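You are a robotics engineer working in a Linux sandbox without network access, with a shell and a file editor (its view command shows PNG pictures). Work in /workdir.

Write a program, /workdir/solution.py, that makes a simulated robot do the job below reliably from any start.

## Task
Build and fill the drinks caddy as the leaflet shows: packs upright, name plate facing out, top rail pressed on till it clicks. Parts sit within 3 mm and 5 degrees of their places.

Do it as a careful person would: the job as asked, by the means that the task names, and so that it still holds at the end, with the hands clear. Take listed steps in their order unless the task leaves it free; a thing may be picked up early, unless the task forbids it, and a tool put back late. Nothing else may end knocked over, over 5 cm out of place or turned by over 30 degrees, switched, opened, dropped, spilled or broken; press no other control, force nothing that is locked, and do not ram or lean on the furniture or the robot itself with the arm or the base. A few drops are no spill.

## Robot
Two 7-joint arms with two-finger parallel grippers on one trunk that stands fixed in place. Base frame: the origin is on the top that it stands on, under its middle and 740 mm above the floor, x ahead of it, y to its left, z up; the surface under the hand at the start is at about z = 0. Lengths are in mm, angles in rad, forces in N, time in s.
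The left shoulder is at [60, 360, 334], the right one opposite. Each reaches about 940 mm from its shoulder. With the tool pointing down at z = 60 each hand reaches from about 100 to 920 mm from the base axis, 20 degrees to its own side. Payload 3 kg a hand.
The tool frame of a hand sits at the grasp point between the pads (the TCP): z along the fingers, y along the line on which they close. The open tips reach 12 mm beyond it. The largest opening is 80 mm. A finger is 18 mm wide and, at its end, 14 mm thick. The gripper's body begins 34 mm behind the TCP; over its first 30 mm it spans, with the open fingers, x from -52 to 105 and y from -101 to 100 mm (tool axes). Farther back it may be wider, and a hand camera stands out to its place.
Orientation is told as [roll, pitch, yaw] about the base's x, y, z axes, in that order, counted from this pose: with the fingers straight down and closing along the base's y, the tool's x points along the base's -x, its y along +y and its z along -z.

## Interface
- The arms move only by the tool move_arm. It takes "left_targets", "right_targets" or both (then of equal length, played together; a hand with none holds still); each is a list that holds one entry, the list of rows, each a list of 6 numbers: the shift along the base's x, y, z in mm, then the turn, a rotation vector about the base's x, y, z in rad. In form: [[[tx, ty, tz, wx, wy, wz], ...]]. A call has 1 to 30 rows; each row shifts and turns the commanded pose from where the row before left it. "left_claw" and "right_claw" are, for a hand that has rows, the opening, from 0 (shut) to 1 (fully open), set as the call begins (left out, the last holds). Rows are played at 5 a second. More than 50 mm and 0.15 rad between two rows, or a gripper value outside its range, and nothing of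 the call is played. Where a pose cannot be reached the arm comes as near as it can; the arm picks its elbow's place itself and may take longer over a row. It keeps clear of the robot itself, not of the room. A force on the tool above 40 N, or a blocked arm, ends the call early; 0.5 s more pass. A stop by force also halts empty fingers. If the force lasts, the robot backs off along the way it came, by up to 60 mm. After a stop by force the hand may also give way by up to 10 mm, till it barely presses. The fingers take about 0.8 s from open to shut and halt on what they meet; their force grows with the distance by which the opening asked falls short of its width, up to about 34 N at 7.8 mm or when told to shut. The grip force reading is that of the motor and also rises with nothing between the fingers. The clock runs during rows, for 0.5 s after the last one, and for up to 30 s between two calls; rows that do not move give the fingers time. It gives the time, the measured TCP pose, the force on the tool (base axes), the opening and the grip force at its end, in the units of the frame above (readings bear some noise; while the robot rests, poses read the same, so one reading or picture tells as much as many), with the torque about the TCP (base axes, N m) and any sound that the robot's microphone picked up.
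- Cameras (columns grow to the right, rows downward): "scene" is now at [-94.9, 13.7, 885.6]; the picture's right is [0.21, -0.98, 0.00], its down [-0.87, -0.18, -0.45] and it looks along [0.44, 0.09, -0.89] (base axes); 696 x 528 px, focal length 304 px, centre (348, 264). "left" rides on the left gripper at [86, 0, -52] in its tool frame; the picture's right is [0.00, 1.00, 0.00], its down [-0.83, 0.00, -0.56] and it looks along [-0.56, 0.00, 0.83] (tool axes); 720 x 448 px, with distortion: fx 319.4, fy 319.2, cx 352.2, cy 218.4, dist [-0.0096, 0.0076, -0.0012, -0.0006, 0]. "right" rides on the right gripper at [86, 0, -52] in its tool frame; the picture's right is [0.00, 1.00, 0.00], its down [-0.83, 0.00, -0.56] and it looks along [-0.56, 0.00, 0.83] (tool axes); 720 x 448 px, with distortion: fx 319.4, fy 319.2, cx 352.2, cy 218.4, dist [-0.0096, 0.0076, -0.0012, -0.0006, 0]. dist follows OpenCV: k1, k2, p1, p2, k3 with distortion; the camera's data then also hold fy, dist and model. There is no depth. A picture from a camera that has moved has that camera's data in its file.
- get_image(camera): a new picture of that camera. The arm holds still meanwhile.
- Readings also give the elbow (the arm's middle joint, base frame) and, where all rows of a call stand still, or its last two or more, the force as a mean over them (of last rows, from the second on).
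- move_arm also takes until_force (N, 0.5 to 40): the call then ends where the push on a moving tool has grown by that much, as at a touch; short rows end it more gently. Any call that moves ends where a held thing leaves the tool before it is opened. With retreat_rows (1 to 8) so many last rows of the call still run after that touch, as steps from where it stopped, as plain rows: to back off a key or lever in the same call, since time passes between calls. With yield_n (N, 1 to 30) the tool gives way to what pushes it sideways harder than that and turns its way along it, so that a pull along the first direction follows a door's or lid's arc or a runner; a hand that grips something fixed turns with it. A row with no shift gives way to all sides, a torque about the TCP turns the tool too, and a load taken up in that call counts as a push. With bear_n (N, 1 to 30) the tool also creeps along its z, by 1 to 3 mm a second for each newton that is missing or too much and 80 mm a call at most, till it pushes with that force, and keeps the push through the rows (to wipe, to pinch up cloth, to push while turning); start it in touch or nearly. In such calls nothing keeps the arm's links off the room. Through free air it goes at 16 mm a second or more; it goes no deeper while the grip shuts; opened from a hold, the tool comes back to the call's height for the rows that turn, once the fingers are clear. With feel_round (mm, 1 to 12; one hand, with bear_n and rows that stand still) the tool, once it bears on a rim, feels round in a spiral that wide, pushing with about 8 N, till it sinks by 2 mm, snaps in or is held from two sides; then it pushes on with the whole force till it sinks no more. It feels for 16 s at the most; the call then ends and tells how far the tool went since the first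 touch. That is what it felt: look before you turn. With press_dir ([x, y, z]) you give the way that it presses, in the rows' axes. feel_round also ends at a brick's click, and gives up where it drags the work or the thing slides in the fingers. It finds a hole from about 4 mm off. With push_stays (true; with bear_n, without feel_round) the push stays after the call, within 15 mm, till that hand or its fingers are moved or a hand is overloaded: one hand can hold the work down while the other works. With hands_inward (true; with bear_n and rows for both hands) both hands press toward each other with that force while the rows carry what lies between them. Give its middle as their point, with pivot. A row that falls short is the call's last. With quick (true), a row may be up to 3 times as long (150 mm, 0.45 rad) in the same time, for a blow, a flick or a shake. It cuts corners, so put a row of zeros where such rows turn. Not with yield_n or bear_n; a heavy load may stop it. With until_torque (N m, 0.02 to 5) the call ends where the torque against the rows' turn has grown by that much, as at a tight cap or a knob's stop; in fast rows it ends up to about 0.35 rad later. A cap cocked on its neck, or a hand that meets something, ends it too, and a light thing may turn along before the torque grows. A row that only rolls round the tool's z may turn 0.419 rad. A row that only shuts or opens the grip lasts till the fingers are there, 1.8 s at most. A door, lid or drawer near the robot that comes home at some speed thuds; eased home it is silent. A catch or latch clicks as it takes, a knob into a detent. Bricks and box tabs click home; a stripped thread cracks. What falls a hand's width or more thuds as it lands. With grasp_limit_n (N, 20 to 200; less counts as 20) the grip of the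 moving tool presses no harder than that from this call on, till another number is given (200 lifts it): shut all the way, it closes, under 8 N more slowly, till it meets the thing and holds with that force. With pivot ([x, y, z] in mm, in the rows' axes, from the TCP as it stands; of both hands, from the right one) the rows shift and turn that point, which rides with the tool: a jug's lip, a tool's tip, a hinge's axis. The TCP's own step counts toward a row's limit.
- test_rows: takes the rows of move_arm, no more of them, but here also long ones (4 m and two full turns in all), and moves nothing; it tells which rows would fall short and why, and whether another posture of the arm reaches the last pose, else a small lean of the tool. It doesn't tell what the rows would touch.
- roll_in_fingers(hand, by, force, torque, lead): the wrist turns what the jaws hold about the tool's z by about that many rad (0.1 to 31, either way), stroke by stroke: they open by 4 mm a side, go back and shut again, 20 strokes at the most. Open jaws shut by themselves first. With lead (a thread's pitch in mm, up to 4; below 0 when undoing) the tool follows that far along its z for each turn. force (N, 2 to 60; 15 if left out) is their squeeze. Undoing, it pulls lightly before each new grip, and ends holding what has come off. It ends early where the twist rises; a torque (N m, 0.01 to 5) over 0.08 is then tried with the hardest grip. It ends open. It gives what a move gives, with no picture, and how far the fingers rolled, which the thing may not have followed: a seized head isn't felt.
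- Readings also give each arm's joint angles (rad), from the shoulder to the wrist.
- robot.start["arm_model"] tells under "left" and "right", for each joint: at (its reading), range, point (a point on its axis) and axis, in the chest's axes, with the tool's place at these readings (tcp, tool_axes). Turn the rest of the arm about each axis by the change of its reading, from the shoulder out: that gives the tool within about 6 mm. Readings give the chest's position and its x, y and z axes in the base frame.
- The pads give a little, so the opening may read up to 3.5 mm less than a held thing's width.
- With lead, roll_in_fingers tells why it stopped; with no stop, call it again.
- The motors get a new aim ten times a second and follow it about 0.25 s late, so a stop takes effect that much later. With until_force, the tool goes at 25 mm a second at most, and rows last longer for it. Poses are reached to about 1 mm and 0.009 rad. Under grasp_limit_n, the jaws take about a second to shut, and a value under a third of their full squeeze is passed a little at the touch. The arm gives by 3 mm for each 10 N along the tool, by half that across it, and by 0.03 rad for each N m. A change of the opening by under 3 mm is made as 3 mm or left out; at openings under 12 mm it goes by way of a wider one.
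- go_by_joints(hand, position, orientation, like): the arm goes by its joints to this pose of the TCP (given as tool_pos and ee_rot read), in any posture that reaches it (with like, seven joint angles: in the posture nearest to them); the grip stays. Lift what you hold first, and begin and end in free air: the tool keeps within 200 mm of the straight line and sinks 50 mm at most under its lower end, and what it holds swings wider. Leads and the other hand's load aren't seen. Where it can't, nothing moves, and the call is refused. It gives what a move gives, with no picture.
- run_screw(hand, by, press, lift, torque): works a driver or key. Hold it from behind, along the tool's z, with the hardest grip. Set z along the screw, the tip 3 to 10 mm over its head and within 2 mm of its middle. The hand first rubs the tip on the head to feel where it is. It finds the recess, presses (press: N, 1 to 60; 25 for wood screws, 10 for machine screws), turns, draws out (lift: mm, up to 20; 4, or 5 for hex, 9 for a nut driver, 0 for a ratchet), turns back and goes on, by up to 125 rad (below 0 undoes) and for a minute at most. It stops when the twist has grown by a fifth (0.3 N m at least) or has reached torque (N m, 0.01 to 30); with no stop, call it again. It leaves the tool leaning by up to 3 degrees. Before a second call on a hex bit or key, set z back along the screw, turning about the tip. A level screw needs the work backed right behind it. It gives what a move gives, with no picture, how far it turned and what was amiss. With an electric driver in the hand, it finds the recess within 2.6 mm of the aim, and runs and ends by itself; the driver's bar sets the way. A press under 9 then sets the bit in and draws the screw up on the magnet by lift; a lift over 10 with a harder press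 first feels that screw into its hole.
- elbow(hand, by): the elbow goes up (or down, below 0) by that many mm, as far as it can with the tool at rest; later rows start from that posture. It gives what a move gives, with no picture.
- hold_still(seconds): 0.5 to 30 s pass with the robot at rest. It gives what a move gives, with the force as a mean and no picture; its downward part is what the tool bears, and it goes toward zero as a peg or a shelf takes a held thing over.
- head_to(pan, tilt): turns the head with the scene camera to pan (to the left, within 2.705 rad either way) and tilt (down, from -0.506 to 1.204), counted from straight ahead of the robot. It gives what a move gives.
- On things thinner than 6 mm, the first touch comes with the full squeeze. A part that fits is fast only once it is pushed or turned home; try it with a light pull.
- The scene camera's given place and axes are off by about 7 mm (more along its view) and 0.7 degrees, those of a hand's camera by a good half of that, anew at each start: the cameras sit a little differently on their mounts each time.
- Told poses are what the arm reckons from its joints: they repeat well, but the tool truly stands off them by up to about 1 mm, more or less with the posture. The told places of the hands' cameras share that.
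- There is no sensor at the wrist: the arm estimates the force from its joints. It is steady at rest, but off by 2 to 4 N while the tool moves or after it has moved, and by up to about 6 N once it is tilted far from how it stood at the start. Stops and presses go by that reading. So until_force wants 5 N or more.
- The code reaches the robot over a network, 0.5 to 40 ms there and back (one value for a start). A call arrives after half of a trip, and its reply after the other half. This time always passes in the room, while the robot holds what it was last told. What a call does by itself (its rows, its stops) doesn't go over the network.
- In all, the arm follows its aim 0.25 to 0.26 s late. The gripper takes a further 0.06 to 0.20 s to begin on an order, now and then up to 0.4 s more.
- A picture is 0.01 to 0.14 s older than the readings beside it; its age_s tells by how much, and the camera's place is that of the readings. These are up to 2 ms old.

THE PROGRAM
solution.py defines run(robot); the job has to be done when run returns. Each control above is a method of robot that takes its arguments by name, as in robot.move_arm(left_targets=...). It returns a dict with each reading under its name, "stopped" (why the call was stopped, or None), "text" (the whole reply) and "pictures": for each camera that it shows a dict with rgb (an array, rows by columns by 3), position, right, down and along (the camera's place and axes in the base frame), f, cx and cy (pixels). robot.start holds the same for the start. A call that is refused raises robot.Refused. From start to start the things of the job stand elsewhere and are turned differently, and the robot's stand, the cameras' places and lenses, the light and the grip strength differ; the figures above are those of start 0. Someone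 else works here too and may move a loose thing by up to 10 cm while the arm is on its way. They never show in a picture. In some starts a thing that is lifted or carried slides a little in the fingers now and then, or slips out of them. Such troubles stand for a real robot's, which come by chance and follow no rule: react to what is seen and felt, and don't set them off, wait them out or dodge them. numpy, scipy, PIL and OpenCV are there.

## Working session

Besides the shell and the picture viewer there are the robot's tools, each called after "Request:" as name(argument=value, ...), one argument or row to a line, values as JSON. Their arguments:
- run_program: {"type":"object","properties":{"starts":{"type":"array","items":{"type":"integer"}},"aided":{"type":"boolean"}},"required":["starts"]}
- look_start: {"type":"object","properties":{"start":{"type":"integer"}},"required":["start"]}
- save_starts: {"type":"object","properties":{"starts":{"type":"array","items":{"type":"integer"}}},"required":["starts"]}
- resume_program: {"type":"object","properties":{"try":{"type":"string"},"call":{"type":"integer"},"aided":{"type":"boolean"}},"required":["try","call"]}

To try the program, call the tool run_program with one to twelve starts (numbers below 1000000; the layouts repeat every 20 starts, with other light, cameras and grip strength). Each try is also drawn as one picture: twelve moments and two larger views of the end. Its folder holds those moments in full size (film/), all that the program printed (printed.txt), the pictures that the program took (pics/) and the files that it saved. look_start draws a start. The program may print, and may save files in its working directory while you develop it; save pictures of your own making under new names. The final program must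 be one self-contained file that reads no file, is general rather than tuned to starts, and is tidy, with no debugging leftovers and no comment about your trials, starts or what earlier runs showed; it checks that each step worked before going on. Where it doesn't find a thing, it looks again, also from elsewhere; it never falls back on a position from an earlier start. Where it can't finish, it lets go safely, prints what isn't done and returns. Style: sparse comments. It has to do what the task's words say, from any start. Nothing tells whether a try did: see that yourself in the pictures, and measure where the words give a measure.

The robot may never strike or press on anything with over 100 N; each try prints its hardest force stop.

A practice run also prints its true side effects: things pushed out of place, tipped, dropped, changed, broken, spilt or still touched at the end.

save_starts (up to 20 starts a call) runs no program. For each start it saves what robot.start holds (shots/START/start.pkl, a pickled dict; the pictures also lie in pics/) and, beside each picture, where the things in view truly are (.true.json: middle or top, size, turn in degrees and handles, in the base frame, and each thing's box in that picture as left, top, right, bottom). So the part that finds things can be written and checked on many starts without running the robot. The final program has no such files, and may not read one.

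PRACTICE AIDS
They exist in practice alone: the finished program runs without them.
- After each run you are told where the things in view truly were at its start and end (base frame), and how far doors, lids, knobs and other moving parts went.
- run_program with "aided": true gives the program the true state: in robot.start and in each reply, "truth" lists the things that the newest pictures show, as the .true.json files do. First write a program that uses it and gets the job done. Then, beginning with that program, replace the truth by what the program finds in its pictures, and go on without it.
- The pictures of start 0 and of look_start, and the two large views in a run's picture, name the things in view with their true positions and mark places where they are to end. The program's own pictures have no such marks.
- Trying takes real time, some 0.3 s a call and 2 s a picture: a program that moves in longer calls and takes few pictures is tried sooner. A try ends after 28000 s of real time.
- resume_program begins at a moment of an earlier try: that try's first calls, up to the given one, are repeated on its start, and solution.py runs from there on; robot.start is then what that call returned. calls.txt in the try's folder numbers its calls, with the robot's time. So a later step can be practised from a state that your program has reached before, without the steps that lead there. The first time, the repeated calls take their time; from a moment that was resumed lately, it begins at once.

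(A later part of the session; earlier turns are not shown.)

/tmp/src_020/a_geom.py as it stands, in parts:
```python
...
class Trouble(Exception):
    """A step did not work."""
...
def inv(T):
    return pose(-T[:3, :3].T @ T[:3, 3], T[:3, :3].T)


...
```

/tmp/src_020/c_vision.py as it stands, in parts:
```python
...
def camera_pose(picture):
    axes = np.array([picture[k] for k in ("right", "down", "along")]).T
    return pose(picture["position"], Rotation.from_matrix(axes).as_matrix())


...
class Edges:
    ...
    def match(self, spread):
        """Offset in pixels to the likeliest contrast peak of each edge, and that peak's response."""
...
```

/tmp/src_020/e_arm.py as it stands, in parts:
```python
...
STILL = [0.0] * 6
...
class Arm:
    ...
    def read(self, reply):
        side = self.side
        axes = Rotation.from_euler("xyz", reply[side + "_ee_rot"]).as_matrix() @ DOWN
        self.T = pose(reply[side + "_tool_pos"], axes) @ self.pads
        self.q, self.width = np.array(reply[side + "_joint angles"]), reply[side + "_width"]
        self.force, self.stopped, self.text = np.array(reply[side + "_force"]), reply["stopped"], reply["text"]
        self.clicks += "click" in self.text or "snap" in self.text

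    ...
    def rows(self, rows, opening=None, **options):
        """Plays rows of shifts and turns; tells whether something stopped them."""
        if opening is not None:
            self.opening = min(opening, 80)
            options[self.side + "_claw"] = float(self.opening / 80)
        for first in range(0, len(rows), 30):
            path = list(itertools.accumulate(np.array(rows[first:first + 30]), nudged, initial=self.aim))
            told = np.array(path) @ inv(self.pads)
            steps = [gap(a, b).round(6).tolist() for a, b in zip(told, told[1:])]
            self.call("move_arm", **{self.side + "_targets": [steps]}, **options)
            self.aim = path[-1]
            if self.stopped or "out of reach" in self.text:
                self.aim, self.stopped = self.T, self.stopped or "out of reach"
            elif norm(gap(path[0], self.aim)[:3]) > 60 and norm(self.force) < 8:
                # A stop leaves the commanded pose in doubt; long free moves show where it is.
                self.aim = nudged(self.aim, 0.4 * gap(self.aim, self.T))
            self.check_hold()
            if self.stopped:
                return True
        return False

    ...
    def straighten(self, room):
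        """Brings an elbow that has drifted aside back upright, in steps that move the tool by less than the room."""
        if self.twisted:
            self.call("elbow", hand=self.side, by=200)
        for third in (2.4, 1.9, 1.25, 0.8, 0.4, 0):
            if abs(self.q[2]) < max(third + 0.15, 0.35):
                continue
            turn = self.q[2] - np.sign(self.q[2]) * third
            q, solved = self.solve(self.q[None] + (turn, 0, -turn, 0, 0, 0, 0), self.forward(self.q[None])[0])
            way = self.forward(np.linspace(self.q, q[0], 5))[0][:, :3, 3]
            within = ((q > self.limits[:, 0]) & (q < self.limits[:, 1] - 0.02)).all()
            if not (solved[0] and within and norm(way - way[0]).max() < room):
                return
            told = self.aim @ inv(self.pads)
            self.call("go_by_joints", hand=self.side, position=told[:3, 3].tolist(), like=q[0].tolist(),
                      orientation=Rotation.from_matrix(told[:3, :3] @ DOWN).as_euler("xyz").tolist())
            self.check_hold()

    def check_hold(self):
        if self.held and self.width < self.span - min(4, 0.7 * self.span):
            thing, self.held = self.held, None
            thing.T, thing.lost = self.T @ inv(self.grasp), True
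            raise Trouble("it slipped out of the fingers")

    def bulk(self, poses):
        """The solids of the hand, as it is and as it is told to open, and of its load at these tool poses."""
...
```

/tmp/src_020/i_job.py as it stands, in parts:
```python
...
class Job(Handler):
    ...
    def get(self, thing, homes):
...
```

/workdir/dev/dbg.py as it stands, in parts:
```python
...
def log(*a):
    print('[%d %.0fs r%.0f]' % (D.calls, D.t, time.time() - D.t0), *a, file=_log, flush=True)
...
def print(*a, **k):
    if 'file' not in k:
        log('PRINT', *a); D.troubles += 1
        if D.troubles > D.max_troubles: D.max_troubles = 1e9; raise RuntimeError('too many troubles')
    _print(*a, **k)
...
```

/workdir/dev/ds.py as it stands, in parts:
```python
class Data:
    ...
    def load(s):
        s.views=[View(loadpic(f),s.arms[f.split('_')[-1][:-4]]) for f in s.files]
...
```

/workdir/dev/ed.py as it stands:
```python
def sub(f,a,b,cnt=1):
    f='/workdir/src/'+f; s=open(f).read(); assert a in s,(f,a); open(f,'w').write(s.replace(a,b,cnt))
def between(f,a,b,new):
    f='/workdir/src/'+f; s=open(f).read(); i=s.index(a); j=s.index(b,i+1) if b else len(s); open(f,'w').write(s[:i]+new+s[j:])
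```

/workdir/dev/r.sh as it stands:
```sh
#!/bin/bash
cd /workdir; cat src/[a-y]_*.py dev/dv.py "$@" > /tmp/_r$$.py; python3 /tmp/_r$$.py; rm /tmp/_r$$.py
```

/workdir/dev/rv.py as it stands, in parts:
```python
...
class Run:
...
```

Request:
run_program(
  starts=[61,62,63,65,66,68,69,72,74,76,78,79],
  aided=true,
)

```text
start 61: the program ran to its end; ended at 8 s after 4 calls; force stops 0; side effects: none; picture: runs/020_start61/film.png
truly, at the start (base frame, mm): caddy base middle [289.0, 185.0, 9.0], turned -89.0 degrees; long side middle [232.0, 502.0, 37.0], turned -89.0 degrees; long side middle [297.0, 503.0, 37.0], turned -89.0 degrees; thick middle wall middle [367.0, 504.0, 44.0], turned -89.0 degrees; dark divider middle [226.0, -55.0, 33.0], turned 0.0 degrees; dark divider middle [226.0, -195.0, 33.0], turned 0.0 degrees; dark divider middle [272.0, -55.0, 33.0], turned 0.0 degrees; dark divider middle [272.0, -195.0, 33.0], turned 0.0 degrees; dark divider middle [318.0, -55.0, 33.0], turned 0.0 degrees; name plate middle [318.0, -195.0, 27.0], turned -90.0 degrees; orange drink pack middle [543.0, -135.0, 23.0], turned 103.0 degrees; cocoa drink pack middle [369.0, -151.0, 51.0], turned -178.0 degrees; lemon drink pack middle [537.0, -243.0, 23.0], turned -2.0 degrees; mint drink pack middle [437.0, -169.0, 51.0], turned -173.0 degrees; berry drink pack middle [364.0, -221.0, 51.0], turned -13.0 degrees; coffee drink pack middle [409.0, 53.0, 41.0], turned -148.0 degrees
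truly, at the end (base frame, mm): caddy base middle [289.0, 185.0, 9.0], turned -89.0 degrees; long side middle [232.0, 502.0, 37.0], turned -89.0 degrees; long side middle [297.0, 503.0, 37.0], turned -89.0 degrees; thick middle wall middle [367.0, 504.0, 44.0], turned -89.0 degrees; dark divider middle [226.0, -55.0, 33.0], turned 0.0 degrees; dark divider middle [226.0, -195.0, 33.0], turned 0.0 degrees; dark divider middle [272.0, -55.0, 33.0], turned 0.0 degrees; dark divider middle [272.0, -195.0, 33.0], turned 0.0 degrees; dark divider middle [318.0, -55.0, 33.0], turned 0.0 degrees; name plate middle [318.0, -195.0, 27.0], turned -90.0 degrees; orange drink pack middle [543.0, -135.0, 23.0], turned 103.0 degrees; cocoa drink pack middle [369.0, -151.0, 51.0], turned -178.0 degrees; lemon drink pack middle [537.0, -243.0, 23.0], turned -2.0 degrees; mint drink pack middle [437.0, -169.0, 51.0], turned -173.0 degrees; berry drink pack middle [364.0, -221.0, 51.0], turned -13.0 degrees; coffee drink pack middle [409.0, 53.0, 41.0], turned -148.0 degrees
                           ~^^^^^^^^^^^^^^^^^^
  File "solution.py", line 2040, in _
    v = o(s); v.pic = D.pics; D.last = v
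  File "solution.py", line 982, in look
    return View(self.call("get_image", camera=self.side)["pictures"][self.side], self)
                ~~~~~~~~~^^^^^^^^^^^^^^^^^^^^^^^^^^^^^^^
  File "solution.py", line 836, in call
    self.read(reply)
    ~~~~~~~~~^^^^^^^
  File "solution.py", line 825, in read
    axes = Rotation.from_euler("xyz", reply[side + "_ee_rot"]).as_matrix() @ DOWN
                                      ~~~~~^^^^^^^^^^^^^^^^^^
KeyError: 'left_ee_rot'

start 62: the program ran to its end; ended at 6 s after 3 calls; force stops 0; side effects: none; picture: runs/020_start62/film.png
truly, at the start (base frame, mm): caddy base middle [246.0, 75.0, 9.0], turned -6.0 degrees; long side middle [231.0, 393.0, 37.0], turned -87.0 degrees; long side middle [296.0, 396.0, 37.0], turned -87.0 degrees; thick middle wall middle [366.0, 400.0, 44.0], turned -87.0 degrees; dark divider middle [224.0, -155.0, 33.0], turned 0.0 degrees; dark divider middle [225.0, -295.0, 33.0], turned 0.0 degrees; dark divider middle [270.0, -154.0, 33.0], turned 0.0 degrees; dark divider middle [271.0, -294.0, 33.0], turned 0.0 degrees; dark divider middle [316.0, -154.0, 33.0], turned 0.0 degrees; name plate middle [317.0, -294.0, 27.0], turned -90.0 degrees; orange drink pack middle [412.0, -51.0, 41.0], turned -4.0 degrees; cocoa drink pack middle [379.0, -260.0, 51.0], turned -90.0 degrees; lemon drink pack middle [445.0, -331.0, 51.0], turned -90.0 degrees; mint drink pack middle [378.0, -116.0, 51.0], turned -90.0 degrees; berry drink pack middle [379.0, -332.0, 51.0], turned -90.0 degrees; coffee drink pack middle [445.0, -259.0, 51.0], turned -90.0 degrees
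truly, at the end (base frame, mm): caddy base middle [246.0, 75.0, 9.0], turned -6.0 degrees; long side middle [231.0, 393.0, 37.0], turned -87.0 degrees; long side middle [296.0, 396.0, 37.0], turned -87.0 degrees; thick middle wall middle [366.0, 400.0, 44.0], turned -87.0 degrees; dark divider middle [224.0, -155.0, 33.0], turned 0.0 degrees; dark divider middle [225.0, -295.0, 33.0], turned 0.0 degrees; dark divider middle [270.0, -154.0, 33.0], turned 0.0 degrees; dark divider middle [271.0, -294.0, 33.0], turned 0.0 degrees; dark divider middle [316.0, -154.0, 33.0], turned 0.0 degrees; name plate middle [317.0, -294.0, 27.0], turned -90.0 degrees; orange drink pack middle [412.0, -51.0, 41.0], turned -4.0 degrees; cocoa drink pack middle [379.0, -260.0, 51.0], turned -90.0 degrees; lemon drink pack middle [445.0, -331.0, 51.0], turned -90.0 degrees; mint drink pack middle [378.0, -116.0, 51.0], turned -90.0 degrees; berry drink pack middle [379.0, -332.0, 51.0], turned -90.0 degrees; coffee drink pack middle [445.0, -259.0, 51.0], turned -90.0 degrees
                           ~^^^^^^^^^^^^^^^^^^
  File "solution.py", line 2040, in _
    v = o(s); v.pic = D.pics; D.last = v
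  File "solution.py", line 982, in look
    return View(self.call("get_image", camera=self.side)["pictures"][self.side], self)
                ~~~~~~~~~^^^^^^^^^^^^^^^^^^^^^^^^^^^^^^^
  File "solution.py", line 836, in call
    self.read(reply)
    ~~~~~~~~~^^^^^^^
  File "solution.py", line 825, in read
    axes = Rotation.from_euler("xyz", reply[side + "_ee_rot"]).as_matrix() @ DOWN
                                      ~~~~~^^^^^^^^^^^^^^^^^^
KeyError: 'left_ee_rot'

start 63: the program ran to its end; ended at 9 s after 4 calls; force stops 0; side effects: none; picture: runs/020_start63/film.png
truly, at the start (base frame, mm): caddy base middle [293.0, 180.0, 9.0], turned -90.0 degrees; long side middle [224.0, 488.0, 37.0], turned -85.0 degrees; long side middle [289.0, 494.0, 37.0], turned -85.0 degrees; thick middle wall middle [359.0, 501.0, 44.0], turned -85.0 degrees; dark divider middle [226.0, -55.0, 33.0], turned 0.0 degrees; dark divider middle [226.0, -195.0, 33.0], turned 0.0 degrees; dark divider middle [272.0, -55.0, 33.0], turned 0.0 degrees; dark divider middle [272.0, -195.0, 33.0], turned 0.0 degrees; dark divider middle [318.0, -55.0, 33.0], turned 0.0 degrees; name plate middle [318.0, -195.0, 27.0], turned -90.0 degrees; orange drink pack middle [411.0, 51.0, 41.0], turned -58.0 degrees; cocoa drink pack middle [380.0, -161.0, 51.0], turned -90.0 degrees; lemon drink pack middle [450.0, -324.0, 13.0], turned 175.0 degrees; mint drink pack middle [366.0, -33.0, 51.0], turned 162.0 degrees; berry drink pack middle [380.0, -233.0, 51.0], turned -90.0 degrees; coffee drink pack middle [432.0, -152.0, 51.0], turned -70.0 degrees
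truly, at the end (base frame, mm): caddy base middle [293.0, 180.0, 9.0], turned -90.0 degrees; long side middle [224.0, 488.0, 37.0], turned -85.0 degrees; long side middle [289.0, 494.0, 37.0], turned -85.0 degrees; thick middle wall middle [359.0, 501.0, 44.0], turned -85.0 degrees; dark divider middle [226.0, -55.0, 33.0], turned 0.0 degrees; dark divider middle [226.0, -195.0, 33.0], turned 0.0 degrees; dark divider middle [272.0, -55.0, 33.0], turned 0.0 degrees; dark divider middle [272.0, -195.0, 33.0], turned 0.0 degrees; dark divider middle [318.0, -55.0, 33.0], turned 0.0 degrees; name plate middle [318.0, -195.0, 27.0], turned -90.0 degrees; orange drink pack middle [411.0, 51.0, 41.0], turned -58.0 degrees; cocoa drink pack middle [380.0, -161.0, 51.0], turned -90.0 degrees; lemon drink pack middle [450.0, -324.0, 13.0], turned 175.0 degrees; mint drink pack middle [366.0, -33.0, 51.0], turned 162.0 degrees; berry drink pack middle [380.0, -233.0, 51.0], turned -90.0 degrees; coffee drink pack middle [432.0, -152.0, 51.0], turned -70.0 degrees
                           ~^^^^^^^^^^^^^^^^^^
  File "solution.py", line 2040, in _
    v = o(s); v.pic = D.pics; D.last = v
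  File "solution.py", line 982, in look
    return View(self.call("get_image", camera=self.side)["pictures"][self.side], self)
                ~~~~~~~~~^^^^^^^^^^^^^^^^^^^^^^^^^^^^^^^
  File "solution.py", line 836, in call
    self.read(reply)
    ~~~~~~~~~^^^^^^^
  File "solution.py", line 825, in read
    axes = Rotation.from_euler("xyz", reply[side + "_ee_rot"]).as_matrix() @ DOWN
                                      ~~~~~^^^^^^^^^^^^^^^^^^
KeyError: 'left_ee_rot'

start 65: the program ran to its end; ended at 7 s after 3 calls; force stops 0; side effects: none; picture: runs/020_start65/film.png
truly, at the start (base frame, mm): caddy base middle [232.0, 89.0, 9.0], turned -157.0 degrees; long side middle [228.0, 383.0, 37.0], turned -86.0 degrees; long side middle [292.0, 387.0, 37.0], turned -86.0 degrees; thick middle wall middle [362.0, 392.0, 44.0], turned -86.0 degrees; dark divider middle [225.0, -158.0, 33.0], turned -3.0 degrees; dark divider middle [217.0, -298.0, 33.0], turned -3.0 degrees; dark divider middle [271.0, -161.0, 33.0], turned -3.0 degrees; dark divider middle [263.0, -300.0, 33.0], turned -3.0 degrees; dark divider middle [317.0, -163.0, 33.0], turned -3.0 degrees; name plate middle [309.0, -303.0, 27.0], turned -93.0 degrees; orange drink pack middle [529.0, -169.0, 15.0], turned 113.0 degrees; cocoa drink pack middle [365.0, -304.0, 51.0], turned -80.0 degrees; lemon drink pack middle [519.0, -387.0, 13.0], turned 75.0 degrees; mint drink pack middle [365.0, -128.0, 51.0], turned -117.0 degrees; berry drink pack middle [354.0, -369.0, 51.0], turned 5.0 degrees; coffee drink pack middle [417.0, -169.0, 51.0], turned 88.0 degrees
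truly, at the end (base frame, mm): caddy base middle [232.0, 89.0, 9.0], turned -157.0 degrees; long side middle [228.0, 383.0, 37.0], turned -86.0 degrees; long side middle [292.0, 387.0, 37.0], turned -86.0 degrees; thick middle wall middle [362.0, 392.0, 44.0], turned -86.0 degrees; dark divider middle [225.0, -158.0, 33.0], turned -3.0 degrees; dark divider middle [217.0, -298.0, 33.0], turned -3.0 degrees; dark divider middle [271.0, -161.0, 33.0], turned -3.0 degrees; dark divider middle [263.0, -300.0, 33.0], turned -3.0 degrees; dark divider middle [317.0, -163.0, 33.0], turned -3.0 degrees; name plate middle [309.0, -303.0, 27.0], turned -93.0 degrees; orange drink pack middle [529.0, -169.0, 15.0], turned 113.0 degrees; cocoa drink pack middle [365.0, -304.0, 51.0], turned -80.0 degrees; lemon drink pack middle [519.0, -387.0, 13.0], turned 75.0 degrees; mint drink pack middle [365.0, -128.0, 51.0], turned -117.0 degrees; berry drink pack middle [354.0, -369.0, 51.0], turned 5.0 degrees; coffee drink pack middle [417.0, -169.0, 51.0], turned 88.0 degrees
                           ~^^^^^^^^^^^^^^^^^^
  File "solution.py", line 2040, in _
    v = o(s); v.pic = D.pics; D.last = v
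  File "solution.py", line 982, in look
    return View(self.call("get_image", camera=self.side)["pictures"][self.side], self)
                ~~~~~~~~~^^^^^^^^^^^^^^^^^^^^^^^^^^^^^^^
  File "solution.py", line 836, in call
    self.read(reply)
    ~~~~~~~~~^^^^^^^
  File "solution.py", line 825, in read
    axes = Rotation.from_euler("xyz", reply[side + "_ee_rot"]).as_matrix() @ DOWN
                                      ~~~~~^^^^^^^^^^^^^^^^^^
KeyError: 'left_ee_rot'

start 66: the program ran to its end; ended at 8 s after 4 calls; force stops 0; side effects: none; picture: runs/020_start66/film.png
truly, at the start (base frame, mm): caddy base middle [243.0, 84.0, 9.0], turned 155.0 degrees; long side middle [229.0, 412.0, 37.0], turned -90.0 degrees; long side middle [294.0, 412.0, 37.0], turned -90.0 degrees; thick middle wall middle [364.0, 412.0, 44.0], turned -90.0 degrees; dark divider middle [226.0, -155.0, 33.0], turned 0.0 degrees; dark divider middle [226.0, -295.0, 33.0], turned 0.0 degrees; dark divider middle [272.0, -155.0, 33.0], turned 0.0 degrees; dark divider middle [272.0, -295.0, 33.0], turned 0.0 degrees; dark divider middle [318.0, -155.0, 33.0], turned 0.0 degrees; name plate middle [318.0, -295.0, 27.0], turned -90.0 degrees; orange drink pack middle [443.0, -46.0, 41.0], turned -7.0 degrees; cocoa drink pack middle [363.0, -261.0, 51.0], turned 18.0 degrees; lemon drink pack middle [524.0, -318.0, 13.0], turned -85.0 degrees; mint drink pack middle [469.0, -184.0, 51.0], turned -68.0 degrees; berry drink pack middle [371.0, -325.0, 51.0], turned 77.0 degrees; coffee drink pack middle [446.0, -261.0, 51.0], turned -90.0 degrees
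truly, at the end (base frame, mm): caddy base middle [243.0, 84.0, 9.0], turned 155.0 degrees; long side middle [229.0, 412.0, 37.0], turned -90.0 degrees; long side middle [294.0, 412.0, 37.0], turned -90.0 degrees; thick middle wall middle [364.0, 412.0, 44.0], turned -90.0 degrees; dark divider middle [226.0, -155.0, 33.0], turned 0.0 degrees; dark divider middle [226.0, -295.0, 33.0], turned 0.0 degrees; dark divider middle [272.0, -155.0, 33.0], turned 0.0 degrees; dark divider middle [272.0, -295.0, 33.0], turned 0.0 degrees; dark divider middle [318.0, -155.0, 33.0], turned 0.0 degrees; name plate middle [318.0, -295.0, 27.0], turned -90.0 degrees; orange drink pack middle [443.0, -46.0, 41.0], turned -7.0 degrees; cocoa drink pack middle [363.0, -261.0, 51.0], turned 18.0 degrees; lemon drink pack middle [524.0, -318.0, 13.0], turned -85.0 degrees; mint drink pack middle [469.0, -184.0, 51.0], turned -68.0 degrees; berry drink pack middle [371.0, -325.0, 51.0], turned 77.0 degrees; coffee drink pack middle [446.0, -261.0, 51.0], turned -90.0 degrees
                           ~^^^^^^^^^^^^^^^^^^
  File "solution.py", line 2040, in _
    v = o(s); v.pic = D.pics; D.last = v
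  File "solution.py", line 982, in look
    return View(self.call("get_image", camera=self.side)["pictures"][self.side], self)
                ~~~~~~~~~^^^^^^^^^^^^^^^^^^^^^^^^^^^^^^^
  File "solution.py", line 836, in call
    self.read(reply)
    ~~~~~~~~~^^^^^^^
  File "solution.py", line 825, in read
    axes = Rotation.from_euler("xyz", reply[side + "_ee_rot"]).as_matrix() @ DOWN
                                      ~~~~~^^^^^^^^^^^^^^^^^^
KeyError: 'left_ee_rot'

start 68: the program ran to its end; ended at 8 s after 4 calls; force stops 0; side effects: none; picture: runs/020_start68/film.png
truly, at the start (base frame, mm): caddy base middle [258.0, 196.0, 9.0], turned 178.0 degrees; long side middle [233.0, 507.0, 37.0], turned -90.0 degrees; long side middle [298.0, 507.0, 37.0], turned -90.0 degrees; thick middle wall middle [368.0, 508.0, 44.0], turned -90.0 degrees; dark divider middle [226.0, -55.0, 33.0], turned 0.0 degrees; dark divider middle [226.0, -195.0, 33.0], turned 0.0 degrees; dark divider middle [272.0, -55.0, 33.0], turned 0.0 degrees; dark divider middle [272.0, -195.0, 33.0], turned 0.0 degrees; dark divider middle [318.0, -55.0, 33.0], turned 0.0 degrees; name plate middle [318.0, -195.0, 27.0], turned -90.0 degrees; orange drink pack middle [457.0, -92.0, 51.0], turned -123.0 degrees; cocoa drink pack middle [396.0, -165.0, 51.0], turned 37.0 degrees; lemon drink pack middle [446.0, -233.0, 51.0], turned -90.0 degrees; mint drink pack middle [420.0, -23.0, 51.0], turned 106.0 degrees; berry drink pack middle [380.0, -233.0, 51.0], turned -90.0 degrees; coffee drink pack middle [544.0, -143.0, 23.0], turned 0.0 degrees
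truly, at the end (base frame, mm): caddy base middle [258.0, 196.0, 9.0], turned 178.0 degrees; long side middle [233.0, 507.0, 37.0], turned -90.0 degrees; long side middle [298.0, 507.0, 37.0], turned -90.0 degrees; thick middle wall middle [368.0, 508.0, 44.0], turned -90.0 degrees; dark divider middle [226.0, -55.0, 33.0], turned 0.0 degrees; dark divider middle [226.0, -195.0, 33.0], turned 0.0 degrees; dark divider middle [272.0, -55.0, 33.0], turned 0.0 degrees; dark divider middle [272.0, -195.0, 33.0], turned 0.0 degrees; dark divider middle [318.0, -55.0, 33.0], turned 0.0 degrees; name plate middle [318.0, -195.0, 27.0], turned -90.0 degrees; orange drink pack middle [457.0, -92.0, 51.0], turned -123.0 degrees; cocoa drink pack middle [396.0, -165.0, 51.0], turned 37.0 degrees; lemon drink pack middle [446.0, -233.0, 51.0], turned -90.0 degrees; mint drink pack middle [420.0, -23.0, 51.0], turned 106.0 degrees; berry drink pack middle [380.0, -233.0, 51.0], turned -90.0 degrees; coffee drink pack middle [544.0, -143.0, 23.0], turned 0.0 degrees
                           ~^^^^^^^^^^^^^^^^^^
  File "solution.py", line 2040, in _
    v = o(s); v.pic = D.pics; D.last = v
  File "solution.py", line 982, in look
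    return View(self.call("get_image", camera=self.side)["pictures"][self.side], self)
                ~~~~~~~~~^^^^^^^^^^^^^^^^^^^^^^^^^^^^^^^
  File "solution.py", line 836, in call
    self.read(reply)
    ~~~~~~~~~^^^^^^^
  File "solution.py", line 825, in read
    axes = Rotation.from_euler("xyz", reply[side + "_ee_rot"]).as_matrix() @ DOWN
                                      ~~~~~^^^^^^^^^^^^^^^^^^
KeyError: 'left_ee_rot'

start 69: the program ran to its end; ended at 8 s after 4 calls; force stops 0; side effects: none; picture: runs/020_start69/film.png
truly, at the start (base frame, mm): caddy base middle [322.0, 213.0, 9.0], turned -178.0 degrees; long side middle [224.0, 478.0, 37.0], turned -85.0 degrees; long side middle [288.0, 484.0, 37.0], turned -85.0 degrees; thick middle wall middle [358.0, 491.0, 44.0], turned -85.0 degrees; dark divider middle [226.0, -55.0, 33.0], turned 0.0 degrees; dark divider middle [226.0, -195.0, 33.0], turned 0.0 degrees; dark divider middle [272.0, -55.0, 33.0], turned 0.0 degrees; dark divider middle [272.0, -195.0, 33.0], turned 0.0 degrees; dark divider middle [318.0, -55.0, 33.0], turned 0.0 degrees; name plate middle [318.0, -195.0, 27.0], turned -90.0 degrees; orange drink pack middle [446.0, -89.0, 51.0], turned -90.0 degrees; cocoa drink pack middle [380.0, -161.0, 51.0], turned -90.0 degrees; lemon drink pack middle [533.0, -265.0, 13.0], turned 86.0 degrees; mint drink pack middle [362.0, -15.0, 51.0], turned -171.0 degrees; berry drink pack middle [380.0, -233.0, 51.0], turned -90.0 degrees; coffee drink pack middle [446.0, -161.0, 51.0], turned -90.0 degrees
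truly, at the end (base frame, mm): caddy base middle [322.0, 213.0, 9.0], turned -178.0 degrees; long side middle [224.0, 478.0, 37.0], turned -85.0 degrees; long side middle [288.0, 484.0, 37.0], turned -85.0 degrees; thick middle wall middle [358.0, 491.0, 44.0], turned -85.0 degrees; dark divider middle [226.0, -55.0, 33.0], turned 0.0 degrees; dark divider middle [226.0, -195.0, 33.0], turned 0.0 degrees; dark divider middle [272.0, -55.0, 33.0], turned 0.0 degrees; dark divider middle [272.0, -195.0, 33.0], turned 0.0 degrees; dark divider middle [318.0, -55.0, 33.0], turned 0.0 degrees; name plate middle [318.0, -195.0, 27.0], turned -90.0 degrees; orange drink pack middle [446.0, -89.0, 51.0], turned -90.0 degrees; cocoa drink pack middle [380.0, -161.0, 51.0], turned -90.0 degrees; lemon drink pack middle [533.0, -265.0, 13.0], turned 86.0 degrees; mint drink pack middle [362.0, -15.0, 51.0], turned -171.0 degrees; berry drink pack middle [380.0, -233.0, 51.0], turned -90.0 degrees; coffee drink pack middle [446.0, -161.0, 51.0], turned -90.0 degrees
                           ~^^^^^^^^^^^^^^^^^^
  File "solution.py", line 2040, in _
    v = o(s); v.pic = D.pics; D.last = v
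  File "solution.py", line 982, in look
    return View(self.call("get_image", camera=self.side)["pictures"][self.side], self)
                ~~~~~~~~~^^^^^^^^^^^^^^^^^^^^^^^^^^^^^^^
  File "solution.py", line 836, in call
    self.read(reply)
    ~~~~~~~~~^^^^^^^
  File "solution.py", line 825, in read
    axes = Rotation.from_euler("xyz", reply[side + "_ee_rot"]).as_matrix() @ DOWN
                                      ~~~~~^^^^^^^^^^^^^^^^^^
KeyError: 'left_ee_rot'

start 72: the program ran to its end; ended at 7 s after 4 calls; force stops 0; side effects: none; picture: runs/020_start72/film.png
truly, at the start (base frame, mm): caddy base middle [236.0, 184.0, 9.0], turned -161.0 degrees; long side middle [225.0, 508.0, 37.0], turned -96.0 degrees; long side middle [289.0, 501.0, 37.0], turned -96.0 degrees; thick middle wall middle [359.0, 494.0, 44.0], turned -96.0 degrees; dark divider middle [226.0, -55.0, 33.0], turned 0.0 degrees; dark divider middle [226.0, -195.0, 33.0], turned 0.0 degrees; dark divider middle [272.0, -55.0, 33.0], turned 0.0 degrees; dark divider middle [272.0, -195.0, 33.0], turned 0.0 degrees; dark divider middle [318.0, -55.0, 33.0], turned 0.0 degrees; name plate middle [318.0, -195.0, 27.0], turned -90.0 degrees; orange drink pack middle [537.0, -61.0, 15.0], turned -67.0 degrees; cocoa drink pack middle [380.0, -161.0, 51.0], turned -90.0 degrees; lemon drink pack middle [448.0, -330.0, 23.0], turned 68.0 degrees; mint drink pack middle [399.0, -7.0, 51.0], turned 75.0 degrees; berry drink pack middle [380.0, -233.0, 51.0], turned -90.0 degrees; coffee drink pack middle [465.0, -178.0, 51.0], turned 2.0 degrees
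truly, at the end (base frame, mm): caddy base middle [236.0, 184.0, 9.0], turned -161.0 degrees; long side middle [225.0, 508.0, 37.0], turned -96.0 degrees; long side middle [289.0, 501.0, 37.0], turned -96.0 degrees; thick middle wall middle [359.0, 494.0, 44.0], turned -96.0 degrees; dark divider middle [226.0, -55.0, 33.0], turned 0.0 degrees; dark divider middle [226.0, -195.0, 33.0], turned 0.0 degrees; dark divider middle [272.0, -55.0, 33.0], turned 0.0 degrees; dark divider middle [272.0, -195.0, 33.0], turned 0.0 degrees; dark divider middle [318.0, -55.0, 33.0], turned 0.0 degrees; name plate middle [318.0, -195.0, 27.0], turned -90.0 degrees; orange drink pack middle [537.0, -61.0, 15.0], turned -67.0 degrees; cocoa drink pack middle [380.0, -161.0, 51.0], turned -90.0 degrees; lemon drink pack middle [448.0, -330.0, 23.0], turned 68.0 degrees; mint drink pack middle [399.0, -7.0, 51.0], turned 75.0 degrees; berry drink pack middle [380.0, -233.0, 51.0], turned -90.0 degrees; coffee drink pack middle [465.0, -178.0, 51.0], turned 2.0 degrees
                           ~^^^^^^^^^^^^^^^^^^
  File "solution.py", line 2040, in _
    v = o(s); v.pic = D.pics; D.last = v
  File "solution.py", line 982, in look
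    return View(self.call("get_image", camera=self.side)["pictures"][self.side], self)
                ~~~~~~~~~^^^^^^^^^^^^^^^^^^^^^^^^^^^^^^^
  File "solution.py", line 836, in call
    self.read(reply)
    ~~~~~~~~~^^^^^^^
  File "solution.py", line 825, in read
    axes = Rotation.from_euler("xyz", reply[side + "_ee_rot"]).as_matrix() @ DOWN
                                      ~~~~~^^^^^^^^^^^^^^^^^^
KeyError: 'left_ee_rot'

start 74: the program ran to its end; ended at 7 s after 4 calls; force stops 0; side effects: none; picture: runs/020_start74/film.png
truly, at the start (base frame, mm): caddy base middle [298.0, 180.0, 9.0], turned -88.0 degrees; long side middle [238.0, 485.0, 37.0], turned -90.0 degrees; long side middle [303.0, 485.0, 37.0], turned -90.0 degrees; thick middle wall middle [373.0, 485.0, 44.0], turned -90.0 degrees; dark divider middle [226.0, -55.0, 33.0], turned 0.0 degrees; dark divider middle [226.0, -195.0, 33.0], turned 0.0 degrees; dark divider middle [272.0, -55.0, 33.0], turned 0.0 degrees; dark divider middle [272.0, -195.0, 33.0], turned 0.0 degrees; dark divider middle [318.0, -55.0, 33.0], turned 0.0 degrees; name plate middle [318.0, -195.0, 27.0], turned -90.0 degrees; orange drink pack middle [466.0, -189.0, 51.0], turned -65.0 degrees; cocoa drink pack middle [412.0, -150.0, 51.0], turned -94.0 degrees; lemon drink pack middle [468.0, -252.0, 51.0], turned 25.0 degrees; mint drink pack middle [380.0, -17.0, 51.0], turned -90.0 degrees; berry drink pack middle [408.0, -255.0, 51.0], turned 104.0 degrees; coffee drink pack middle [419.0, 47.0, 41.0], turned 91.0 degrees
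truly, at the end (base frame, mm): caddy base middle [298.0, 180.0, 9.0], turned -88.0 degrees; long side middle [238.0, 485.0, 37.0], turned -90.0 degrees; long side middle [303.0, 485.0, 37.0], turned -90.0 degrees; thick middle wall middle [373.0, 485.0, 44.0], turned -90.0 degrees; dark divider middle [226.0, -55.0, 33.0], turned 0.0 degrees; dark divider middle [226.0, -195.0, 33.0], turned 0.0 degrees; dark divider middle [272.0, -55.0, 33.0], turned 0.0 degrees; dark divider middle [272.0, -195.0, 33.0], turned 0.0 degrees; dark divider middle [318.0, -55.0, 33.0], turned 0.0 degrees; name plate middle [318.0, -195.0, 27.0], turned -90.0 degrees; orange drink pack middle [466.0, -189.0, 51.0], turned -65.0 degrees; cocoa drink pack middle [412.0, -150.0, 51.0], turned -94.0 degrees; lemon drink pack middle [468.0, -252.0, 51.0], turned 25.0 degrees; mint drink pack middle [380.0, -17.0, 51.0], turned -90.0 degrees; berry drink pack middle [408.0, -255.0, 51.0], turned 104.0 degrees; coffee drink pack middle [419.0, 47.0, 41.0], turned 91.0 degrees
                           ~^^^^^^^^^^^^^^^^^^
  File "solution.py", line 2040, in _
    v = o(s); v.pic = D.pics; D.last = v
  File "solution.py", line 982, in look
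    return View(self.call("get_image", camera=self.side)["pictures"][self.side], self)
                ~~~~~~~~~^^^^^^^^^^^^^^^^^^^^^^^^^^^^^^^
  File "solution.py", line 836, in call
    self.read(reply)
    ~~~~~~~~~^^^^^^^
  File "solution.py", line 825, in read
    axes = Rotation.from_euler("xyz", reply[side + "_ee_rot"]).as_matrix() @ DOWN
                                      ~~~~~^^^^^^^^^^^^^^^^^^
KeyError: 'left_ee_rot'

start 76: the program ran to its end; ended at 8 s after 4 calls; force stops 0; side effects: none; picture: runs/020_start76/film.png
truly, at the start (base frame, mm): caddy base middle [274.0, 189.0, 9.0], turned -165.0 degrees; long side middle [225.0, 506.0, 37.0], turned -85.0 degrees; long side middle [289.0, 512.0, 37.0], turned -85.0 degrees; thick middle wall middle [359.0, 519.0, 44.0], turned -85.0 degrees; dark divider middle [222.0, -61.0, 33.0], turned 2.0 degrees; dark divider middle [227.0, -201.0, 33.0], turned 2.0 degrees; dark divider middle [268.0, -59.0, 33.0], turned 2.0 degrees; dark divider middle [273.0, -199.0, 33.0], turned 2.0 degrees; dark divider middle [314.0, -58.0, 33.0], turned 2.0 degrees; name plate middle [319.0, -197.0, 27.0], turned -88.0 degrees; orange drink pack middle [443.0, -87.0, 51.0], turned -88.0 degrees; cocoa drink pack middle [369.0, -201.0, 51.0], turned 171.0 degrees; lemon drink pack middle [544.0, -210.0, 23.0], turned 117.0 degrees; mint drink pack middle [375.0, -18.0, 51.0], turned -88.0 degrees; berry drink pack middle [396.0, -261.0, 51.0], turned -89.0 degrees; coffee drink pack middle [445.0, -159.0, 51.0], turned -88.0 degrees
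truly, at the end (base frame, mm): caddy base middle [274.0, 189.0, 9.0], turned -165.0 degrees; long side middle [225.0, 506.0, 37.0], turned -85.0 degrees; long side middle [289.0, 512.0, 37.0], turned -85.0 degrees; thick middle wall middle [359.0, 519.0, 44.0], turned -85.0 degrees; dark divider middle [222.0, -61.0, 33.0], turned 2.0 degrees; dark divider middle [227.0, -201.0, 33.0], turned 2.0 degrees; dark divider middle [268.0, -59.0, 33.0], turned 2.0 degrees; dark divider middle [273.0, -199.0, 33.0], turned 2.0 degrees; dark divider middle [314.0, -58.0, 33.0], turned 2.0 degrees; name plate middle [319.0, -197.0, 27.0], turned -88.0 degrees; orange drink pack middle [443.0, -87.0, 51.0], turned -88.0 degrees; cocoa drink pack middle [369.0, -201.0, 51.0], turned 171.0 degrees; lemon drink pack middle [544.0, -210.0, 23.0], turned 117.0 degrees; mint drink pack middle [375.0, -18.0, 51.0], turned -88.0 degrees; berry drink pack middle [396.0, -261.0, 51.0], turned -89.0 degrees; coffee drink pack middle [445.0, -159.0, 51.0], turned -88.0 degrees
                           ~^^^^^^^^^^^^^^^^^^
  File "solution.py", line 2040, in _
    v = o(s); v.pic = D.pics; D.last = v
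  File "solution.py", line 982, in look
    return View(self.call("get_image", camera=self.side)["pictures"][self.side], self)
                ~~~~~~~~~^^^^^^^^^^^^^^^^^^^^^^^^^^^^^^^
  File "solution.py", line 836, in call
    self.read(reply)
    ~~~~~~~~~^^^^^^^
  File "solution.py", line 825, in read
    axes = Rotation.from_euler("xyz", reply[side + "_ee_rot"]).as_matrix() @ DOWN
                                      ~~~~~^^^^^^^^^^^^^^^^^^
KeyError: 'left_ee_rot'

start 78: the program ran to its end; ended at 8 s after 4 calls; force stops 0; side effects: none; picture: runs/020_start78/film.png
truly, at the start (base frame, mm): caddy base middle [258.0, 92.0, 9.0], turned -31.0 degrees; long side middle [231.0, 388.0, 37.0], turned -86.0 degrees; long side middle [296.0, 392.0, 37.0], turned -86.0 degrees; thick middle wall middle [366.0, 396.0, 44.0], turned -86.0 degrees; dark divider middle [226.0, -155.0, 33.0], turned 0.0 degrees; dark divider middle [226.0, -295.0, 33.0], turned 0.0 degrees; dark divider middle [272.0, -155.0, 33.0], turned 0.0 degrees; dark divider middle [272.0, -295.0, 33.0], turned 0.0 degrees; dark divider middle [318.0, -155.0, 33.0], turned 0.0 degrees; name plate middle [318.0, -295.0, 27.0], turned -90.0 degrees; orange drink pack middle [446.0, -189.0, 51.0], turned -90.0 degrees; cocoa drink pack middle [380.0, -261.0, 51.0], turned -90.0 degrees; lemon drink pack middle [444.0, -437.0, 23.0], turned 75.0 degrees; mint drink pack middle [403.0, -93.0, 51.0], turned 80.0 degrees; berry drink pack middle [380.0, -333.0, 51.0], turned -90.0 degrees; coffee drink pack middle [531.0, -295.0, 13.0], turned 67.0 degrees
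truly, at the end (base frame, mm): caddy base middle [258.0, 92.0, 9.0], turned -31.0 degrees; long side middle [231.0, 388.0, 37.0], turned -86.0 degrees; long side middle [296.0, 392.0, 37.0], turned -86.0 degrees; thick middle wall middle [366.0, 396.0, 44.0], turned -86.0 degrees; dark divider middle [226.0, -155.0, 33.0], turned 0.0 degrees; dark divider middle [226.0, -295.0, 33.0], turned 0.0 degrees; dark divider middle [272.0, -155.0, 33.0], turned 0.0 degrees; dark divider middle [272.0, -295.0, 33.0], turned 0.0 degrees; dark divider middle [318.0, -155.0, 33.0], turned 0.0 degrees; name plate middle [318.0, -295.0, 27.0], turned -90.0 degrees; orange drink pack middle [446.0, -189.0, 51.0], turned -90.0 degrees; cocoa drink pack middle [380.0, -261.0, 51.0], turned -90.0 degrees; lemon drink pack middle [444.0, -437.0, 23.0], turned 75.0 degrees; mint drink pack middle [403.0, -93.0, 51.0], turned 80.0 degrees; berry drink pack middle [380.0, -333.0, 51.0], turned -90.0 degrees; coffee drink pack middle [531.0, -295.0, 13.0], turned 67.0 degrees
                           ~^^^^^^^^^^^^^^^^^^
  File "solution.py", line 2040, in _
    v = o(s); v.pic = D.pics; D.last = v
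  File "solution.py", line 982, in look
    return View(self.call("get_image", camera=self.side)["pictures"][self.side], self)
                ~~~~~~~~~^^^^^^^^^^^^^^^^^^^^^^^^^^^^^^^
  File "solution.py", line 836, in call
    self.read(reply)
    ~~~~~~~~~^^^^^^^
  File "solution.py", line 825, in read
    axes = Rotation.from_euler("xyz", reply[side + "_ee_rot"]).as_matrix() @ DOWN
                                      ~~~~~^^^^^^^^^^^^^^^^^^
KeyError: 'left_ee_rot'

start 79: the program ran to its end; ended at 7 s after 4 calls; force stops 0; side effects: none; picture: runs/020_start79/film.png
truly, at the start (base frame, mm): caddy base middle [305.0, 182.0, 9.0], turned 83.0 degrees; long side middle [233.0, 485.0, 37.0], turned -87.0 degrees; long side middle [298.0, 488.0, 37.0], turned -87.0 degrees; thick middle wall middle [368.0, 491.0, 44.0], turned -87.0 degrees; dark divider middle [226.0, -55.0, 33.0], turned 0.0 degrees; dark divider middle [226.0, -195.0, 33.0], turned 0.0 degrees; dark divider middle [272.0, -55.0, 33.0], turned 0.0 degrees; dark divider middle [272.0, -195.0, 33.0], turned 0.0 degrees; dark divider middle [318.0, -55.0, 33.0], turned 0.0 degrees; name plate middle [318.0, -195.0, 27.0], turned -90.0 degrees; orange drink pack middle [380.0, -81.0, 51.0], turned -2.0 degrees; cocoa drink pack middle [380.0, -161.0, 51.0], turned -90.0 degrees; lemon drink pack middle [433.0, -331.0, 23.0], turned 86.0 degrees; mint drink pack middle [380.0, -17.0, 51.0], turned -90.0 degrees; berry drink pack middle [376.0, -258.0, 51.0], turned -59.0 degrees; coffee drink pack middle [446.0, -161.0, 51.0], turned -90.0 degrees
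truly, at the end (base frame, mm): caddy base middle [305.0, 182.0, 9.0], turned 83.0 degrees; long side middle [233.0, 485.0, 37.0], turned -87.0 degrees; long side middle [298.0, 488.0, 37.0], turned -87.0 degrees; thick middle wall middle [368.0, 491.0, 44.0], turned -87.0 degrees; dark divider middle [226.0, -55.0, 33.0], turned 0.0 degrees; dark divider middle [226.0, -195.0, 33.0], turned 0.0 degrees; dark divider middle [272.0, -55.0, 33.0], turned 0.0 degrees; dark divider middle [272.0, -195.0, 33.0], turned 0.0 degrees; dark divider middle [318.0, -55.0, 33.0], turned 0.0 degrees; name plate middle [318.0, -195.0, 27.0], turned -90.0 degrees; orange drink pack middle [380.0, -81.0, 51.0], turned -2.0 degrees; cocoa drink pack middle [380.0, -161.0, 51.0], turned -90.0 degrees; lemon drink pack middle [433.0, -331.0, 23.0], turned 86.0 degrees; mint drink pack middle [380.0, -17.0, 51.0], turned -90.0 degrees; berry drink pack middle [376.0, -258.0, 51.0], turned -59.0 degrees; coffee drink pack middle [446.0, -161.0, 51.0], turned -90.0 degrees
                           ~^^^^^^^^^^^^^^^^^^
  File "solution.py", line 2040, in _
    v = o(s); v.pic = D.pics; D.last = v
  File "solution.py", line 982, in look
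    return View(self.call("get_image", camera=self.side)["pictures"][self.side], self)
                ~~~~~~~~~^^^^^^^^^^^^^^^^^^^^^^^^^^^^^^^
  File "solution.py", line 836, in call
    self.read(reply)
    ~~~~~~~~~^^^^^^^
  File "solution.py", line 825, in read
    axes = Rotation.from_euler("xyz", reply[side + "_ee_rot"]).as_matrix() @ DOWN
                                      ~~~~~^^^^^^^^^^^^^^^^^^
KeyError: 'left_ee_rot'
```

```bash
cd /workdir && cat > /tmp/t.py <<'E'
import re
for d in sorted(glob.glob('runs/018*')):
    R=Run(d); last={}; calls={}
    for l in open(d+'/log.txt'):
        m=re.match(r'\[(\d+) .*move_arm (\w) .* p \[(.*?)\]',l)
        if m: calls[int(m.group(1))]=(m.group(2),np.array([float(x) for x in m.group(3).split(',')]))
    out={'left':[],'right':[]}
    for k,v in R.V.items():
        c=calls.get(v['call']-1)
        if not c or c[0]!=v['side'][0]: continue
        C=camera_pose(json.load(open(R.files[k-1].replace('.png','.json'))))
        Rt=C[:3,:3]@v['mount'][:3,:3].T
        out[v['side']].append(C[:3,3]-c[1]-Rt@(86.4,0,-51.95))
    for h in out:
        C=camera_pose(json.load(open(f'{d}/pics/000_{h}.json')))
        o=np.array(out[h]); print(d,h,len(o),'mean',o.mean(0).round(2),'sd',o.std(0).round(2),'max',np.abs(o-o.mean(0)).max(0).round(2))
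E
dev/r.sh dev/rv.py /tmp/t.py; cut -c1-400 /tmp/dry_all.txt
```

```text
runs/018_start40 left 40 mean [-0.12  0.11  0.48] sd [0.17 0.17 0.13] max [0.41 0.48 0.36]
runs/018_start40 right 51 mean [-0.01 -1.36  0.42] sd [0.14 0.14 0.15] max [0.42 0.36 0.44]
runs/018_start43 left 30 mean [-0.24 -0.15  0.58] sd [0.14 0.2  0.13] max [0.37 0.54 0.29]
runs/018_start43 right 52 mean [ 1.16 -0.88  0.54] sd [0.14 0.16 0.16] max [0.35 0.42 0.45]
runs/018_start45 left 16 mean [0.22 0.   0.56] sd [0.17 0.13 0.15] max [0.39 0.25 0.22]
runs/018_start45 right 17 mean [-1.3   0.97  0.64] sd [0.17 0.21 0.17] max [0.35 0.44 0.42]
runs/018_start47 left 48 mean [ 0.09 -0.25  0.48] sd [0.19 0.16 0.12] max [0.42 0.44 0.3 ]
runs/018_start47 right 44 mean [0.37 1.31 0.43] sd [0.15 0.13 0.14] max [0.31 0.3  0.31]
runs/018_start49 left 23 mean [-0.19 -0.21  0.55] sd [0.2  0.18 0.12] max [0.51 0.36 0.2 ]
runs/018_start49 right 27 mean [ 1.51 -0.74  0.5 ] sd [0.14 0.16 0.16] max [0.39 0.34 0.36]
runs/018_start53 left 70 mean [0.26 0.08 0.51] sd [0.15 0.16 0.18] max [0.41 0.54 0.45]
runs/018_start53 right 42 mean [-0.99  1.31  0.59] sd [0.18 0.2  0.17] max [0.46 0.42 0.36]
0 rows 1911 80s nam(0.8,x32;c6)>0.8;1 lon/L(0.4,x-84;c5)>0.4;0 lon/L(0.4;c1)>0.4;0 mid/L(0.2;c2)>0.2;0 div/L(0.4;c3)>0.4;0 div(0.4;c3)>0.4;0 div(0.4;c2)>0.4;0 div(0.2;c1)>0.2;0 div(0.2;c3)>0.2;0 ber(0.4;c6)<H0,0>>0.4;0 cof/L(0.2;c0)>0.2;0 cha/L(0.2;c1)>0.2;0 mal/L(0.2;c1)>0.2;0 ora/L(0.4;c2)>0.4;0 coc/L(0.4;c1)>0.4;0 lem(0.2;c6)<H0,0>>0.2;0 min/L(0.2;c1)>0.2;0 top/L(0.2;c0)>0.2;0 
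2 rows 2020 150s coc(0.2;c0)>asidenam(0.4;c2)>0.4;0 lon/L(0.6;c4)>0.6;0 lon/L(0.6,x-84;c6)>0.6;0 mid/L(0.2;c2)>0.2;0 div(0.2;c3)>0.2;0 div(0.8;c9)>0.8;1 min(0.2;c0)>asidediv/L(0.2;c4)>0.2;0 div/L(0.2;c2)>0.2;0 cha(0.2;c1)>asidediv(0.8;c7)>0.8;0 ber(0.4;c2)>0.4;0 cof(0.2;c1)>0.2;0 cha(0.2;c0)>0.2;0 mal(0.0;c1)>0.0;0 ora(0.2;c1)>0.2;0 coc(0.0;c0)>0.0;0 lem(0.2;c0)>0.2;0 min(0.0;c1)>0.0;0 top/L(0.2;c
```

```bash
cd /workdir && cat > /tmp/e.py <<'E'
from ed import *
sub('e_arm.py','''        self.read(reply)
        return reply
''','''        if control != "get_image":
            self.read(reply)
        return reply
''')
sub('e_arm.py','''.as_euler("xyz").tolist())
            self.check_hold()
''','''.as_euler("xyz").tolist())
            self.rows([STILL])
''')
sub('e_arm.py','''    def check_hold(self):
        if self.held and self.width < self.span - min(4, 0.7 * self.span):
            thing, self.held = self.held, None
            thing.T, thing.lost = self.T @ inv(self.grasp), True
            raise Trouble("it slipped out of the fingers")

''','')
sub('e_arm.py','''            self.check_hold()
''','''            if self.held and self.width < self.span - min(4, 0.7 * self.span):
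                thing, self.held = self.held, None
                thing.T, thing.lost = self.T @ inv(self.grasp), True
                raise Trouble("it slipped out of the fingers")
''')
E
PYTHONPATH=dev python3 /tmp/e.py; dev/md.sh 1
```

```text
(no output)
```

Request:
run_program(
  starts=[53],
  aided=true,
)

```text
start 53: the program ran to its end; ended at 205 s after 102 calls; force stops 0; side effects: none; picture: runs/021_start53/film.png
truly, at the start (base frame, mm): caddy base middle [293.0, 187.0, 9.0], turned 6.0 degrees; long side middle [230.0, 497.0, 37.0], turned -95.0 degrees; long side middle [294.0, 492.0, 37.0], turned -95.0 degrees; thick middle wall middle [364.0, 486.0, 44.0], turned -95.0 degrees; dark divider middle [226.0, -55.0, 33.0], turned 0.0 degrees; dark divider middle [226.0, -195.0, 33.0], turned 0.0 degrees; dark divider middle [272.0, -55.0, 33.0], turned 0.0 degrees; dark divider middle [272.0, -195.0, 33.0], turned 0.0 degrees; dark divider middle [318.0, -55.0, 33.0], turned 0.0 degrees; name plate middle [318.0, -195.0, 27.0], turned -90.0 degrees; orange drink pack middle [271.0, 74.0, 22.0], turned 12.0 degrees; cocoa drink pack middle [380.0, -141.0, 51.0], turned 176.0 degrees; lemon drink pack middle [446.0, -233.0, 51.0], turned -90.0 degrees; mint drink pack middle [407.0, 10.0, 51.0], turned 92.0 degrees; berry drink pack middle [390.0, -247.0, 51.0], turned 43.0 degrees; coffee drink pack middle [375.0, -67.0, 51.0], turned 158.0 degrees
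truly, at the end (base frame, mm): caddy base middle [295.0, 187.0, 9.0], turned 6.0 degrees; long side middle [230.0, 497.0, 37.0], turned -95.0 degrees; long side middle [294.0, 492.0, 37.0], turned -95.0 degrees; thick middle wall middle [364.0, 486.0, 44.0], turned -95.0 degrees; dark divider middle [226.0, -55.0, 33.0], turned 0.0 degrees; dark divider middle [226.0, -195.0, 33.0], turned 0.0 degrees; dark divider middle [272.0, -55.0, 33.0], turned 0.0 degrees; dark divider middle [272.0, -195.0, 33.0], turned 0.0 degrees; dark divider middle [318.0, -55.0, 33.0], turned 0.0 degrees; name plate middle [302.0, 126.0, 27.0], turned 6.0 degrees; orange drink pack middle [272.0, 74.0, 22.0], turned 11.0 degrees; cocoa drink pack middle [380.0, -141.0, 51.0], turned 176.0 degrees; lemon drink pack middle [446.0, -233.0, 51.0], turned -90.0 degrees; mint drink pack middle [407.0, 10.0, 51.0], turned 92.0 degrees; berry drink pack middle [568.0, -250.0, 41.0], turned 0.0 degrees; coffee drink pack middle [375.0, -67.0, 51.0], turned 158.0 degrees
Not finished: debug stop
```

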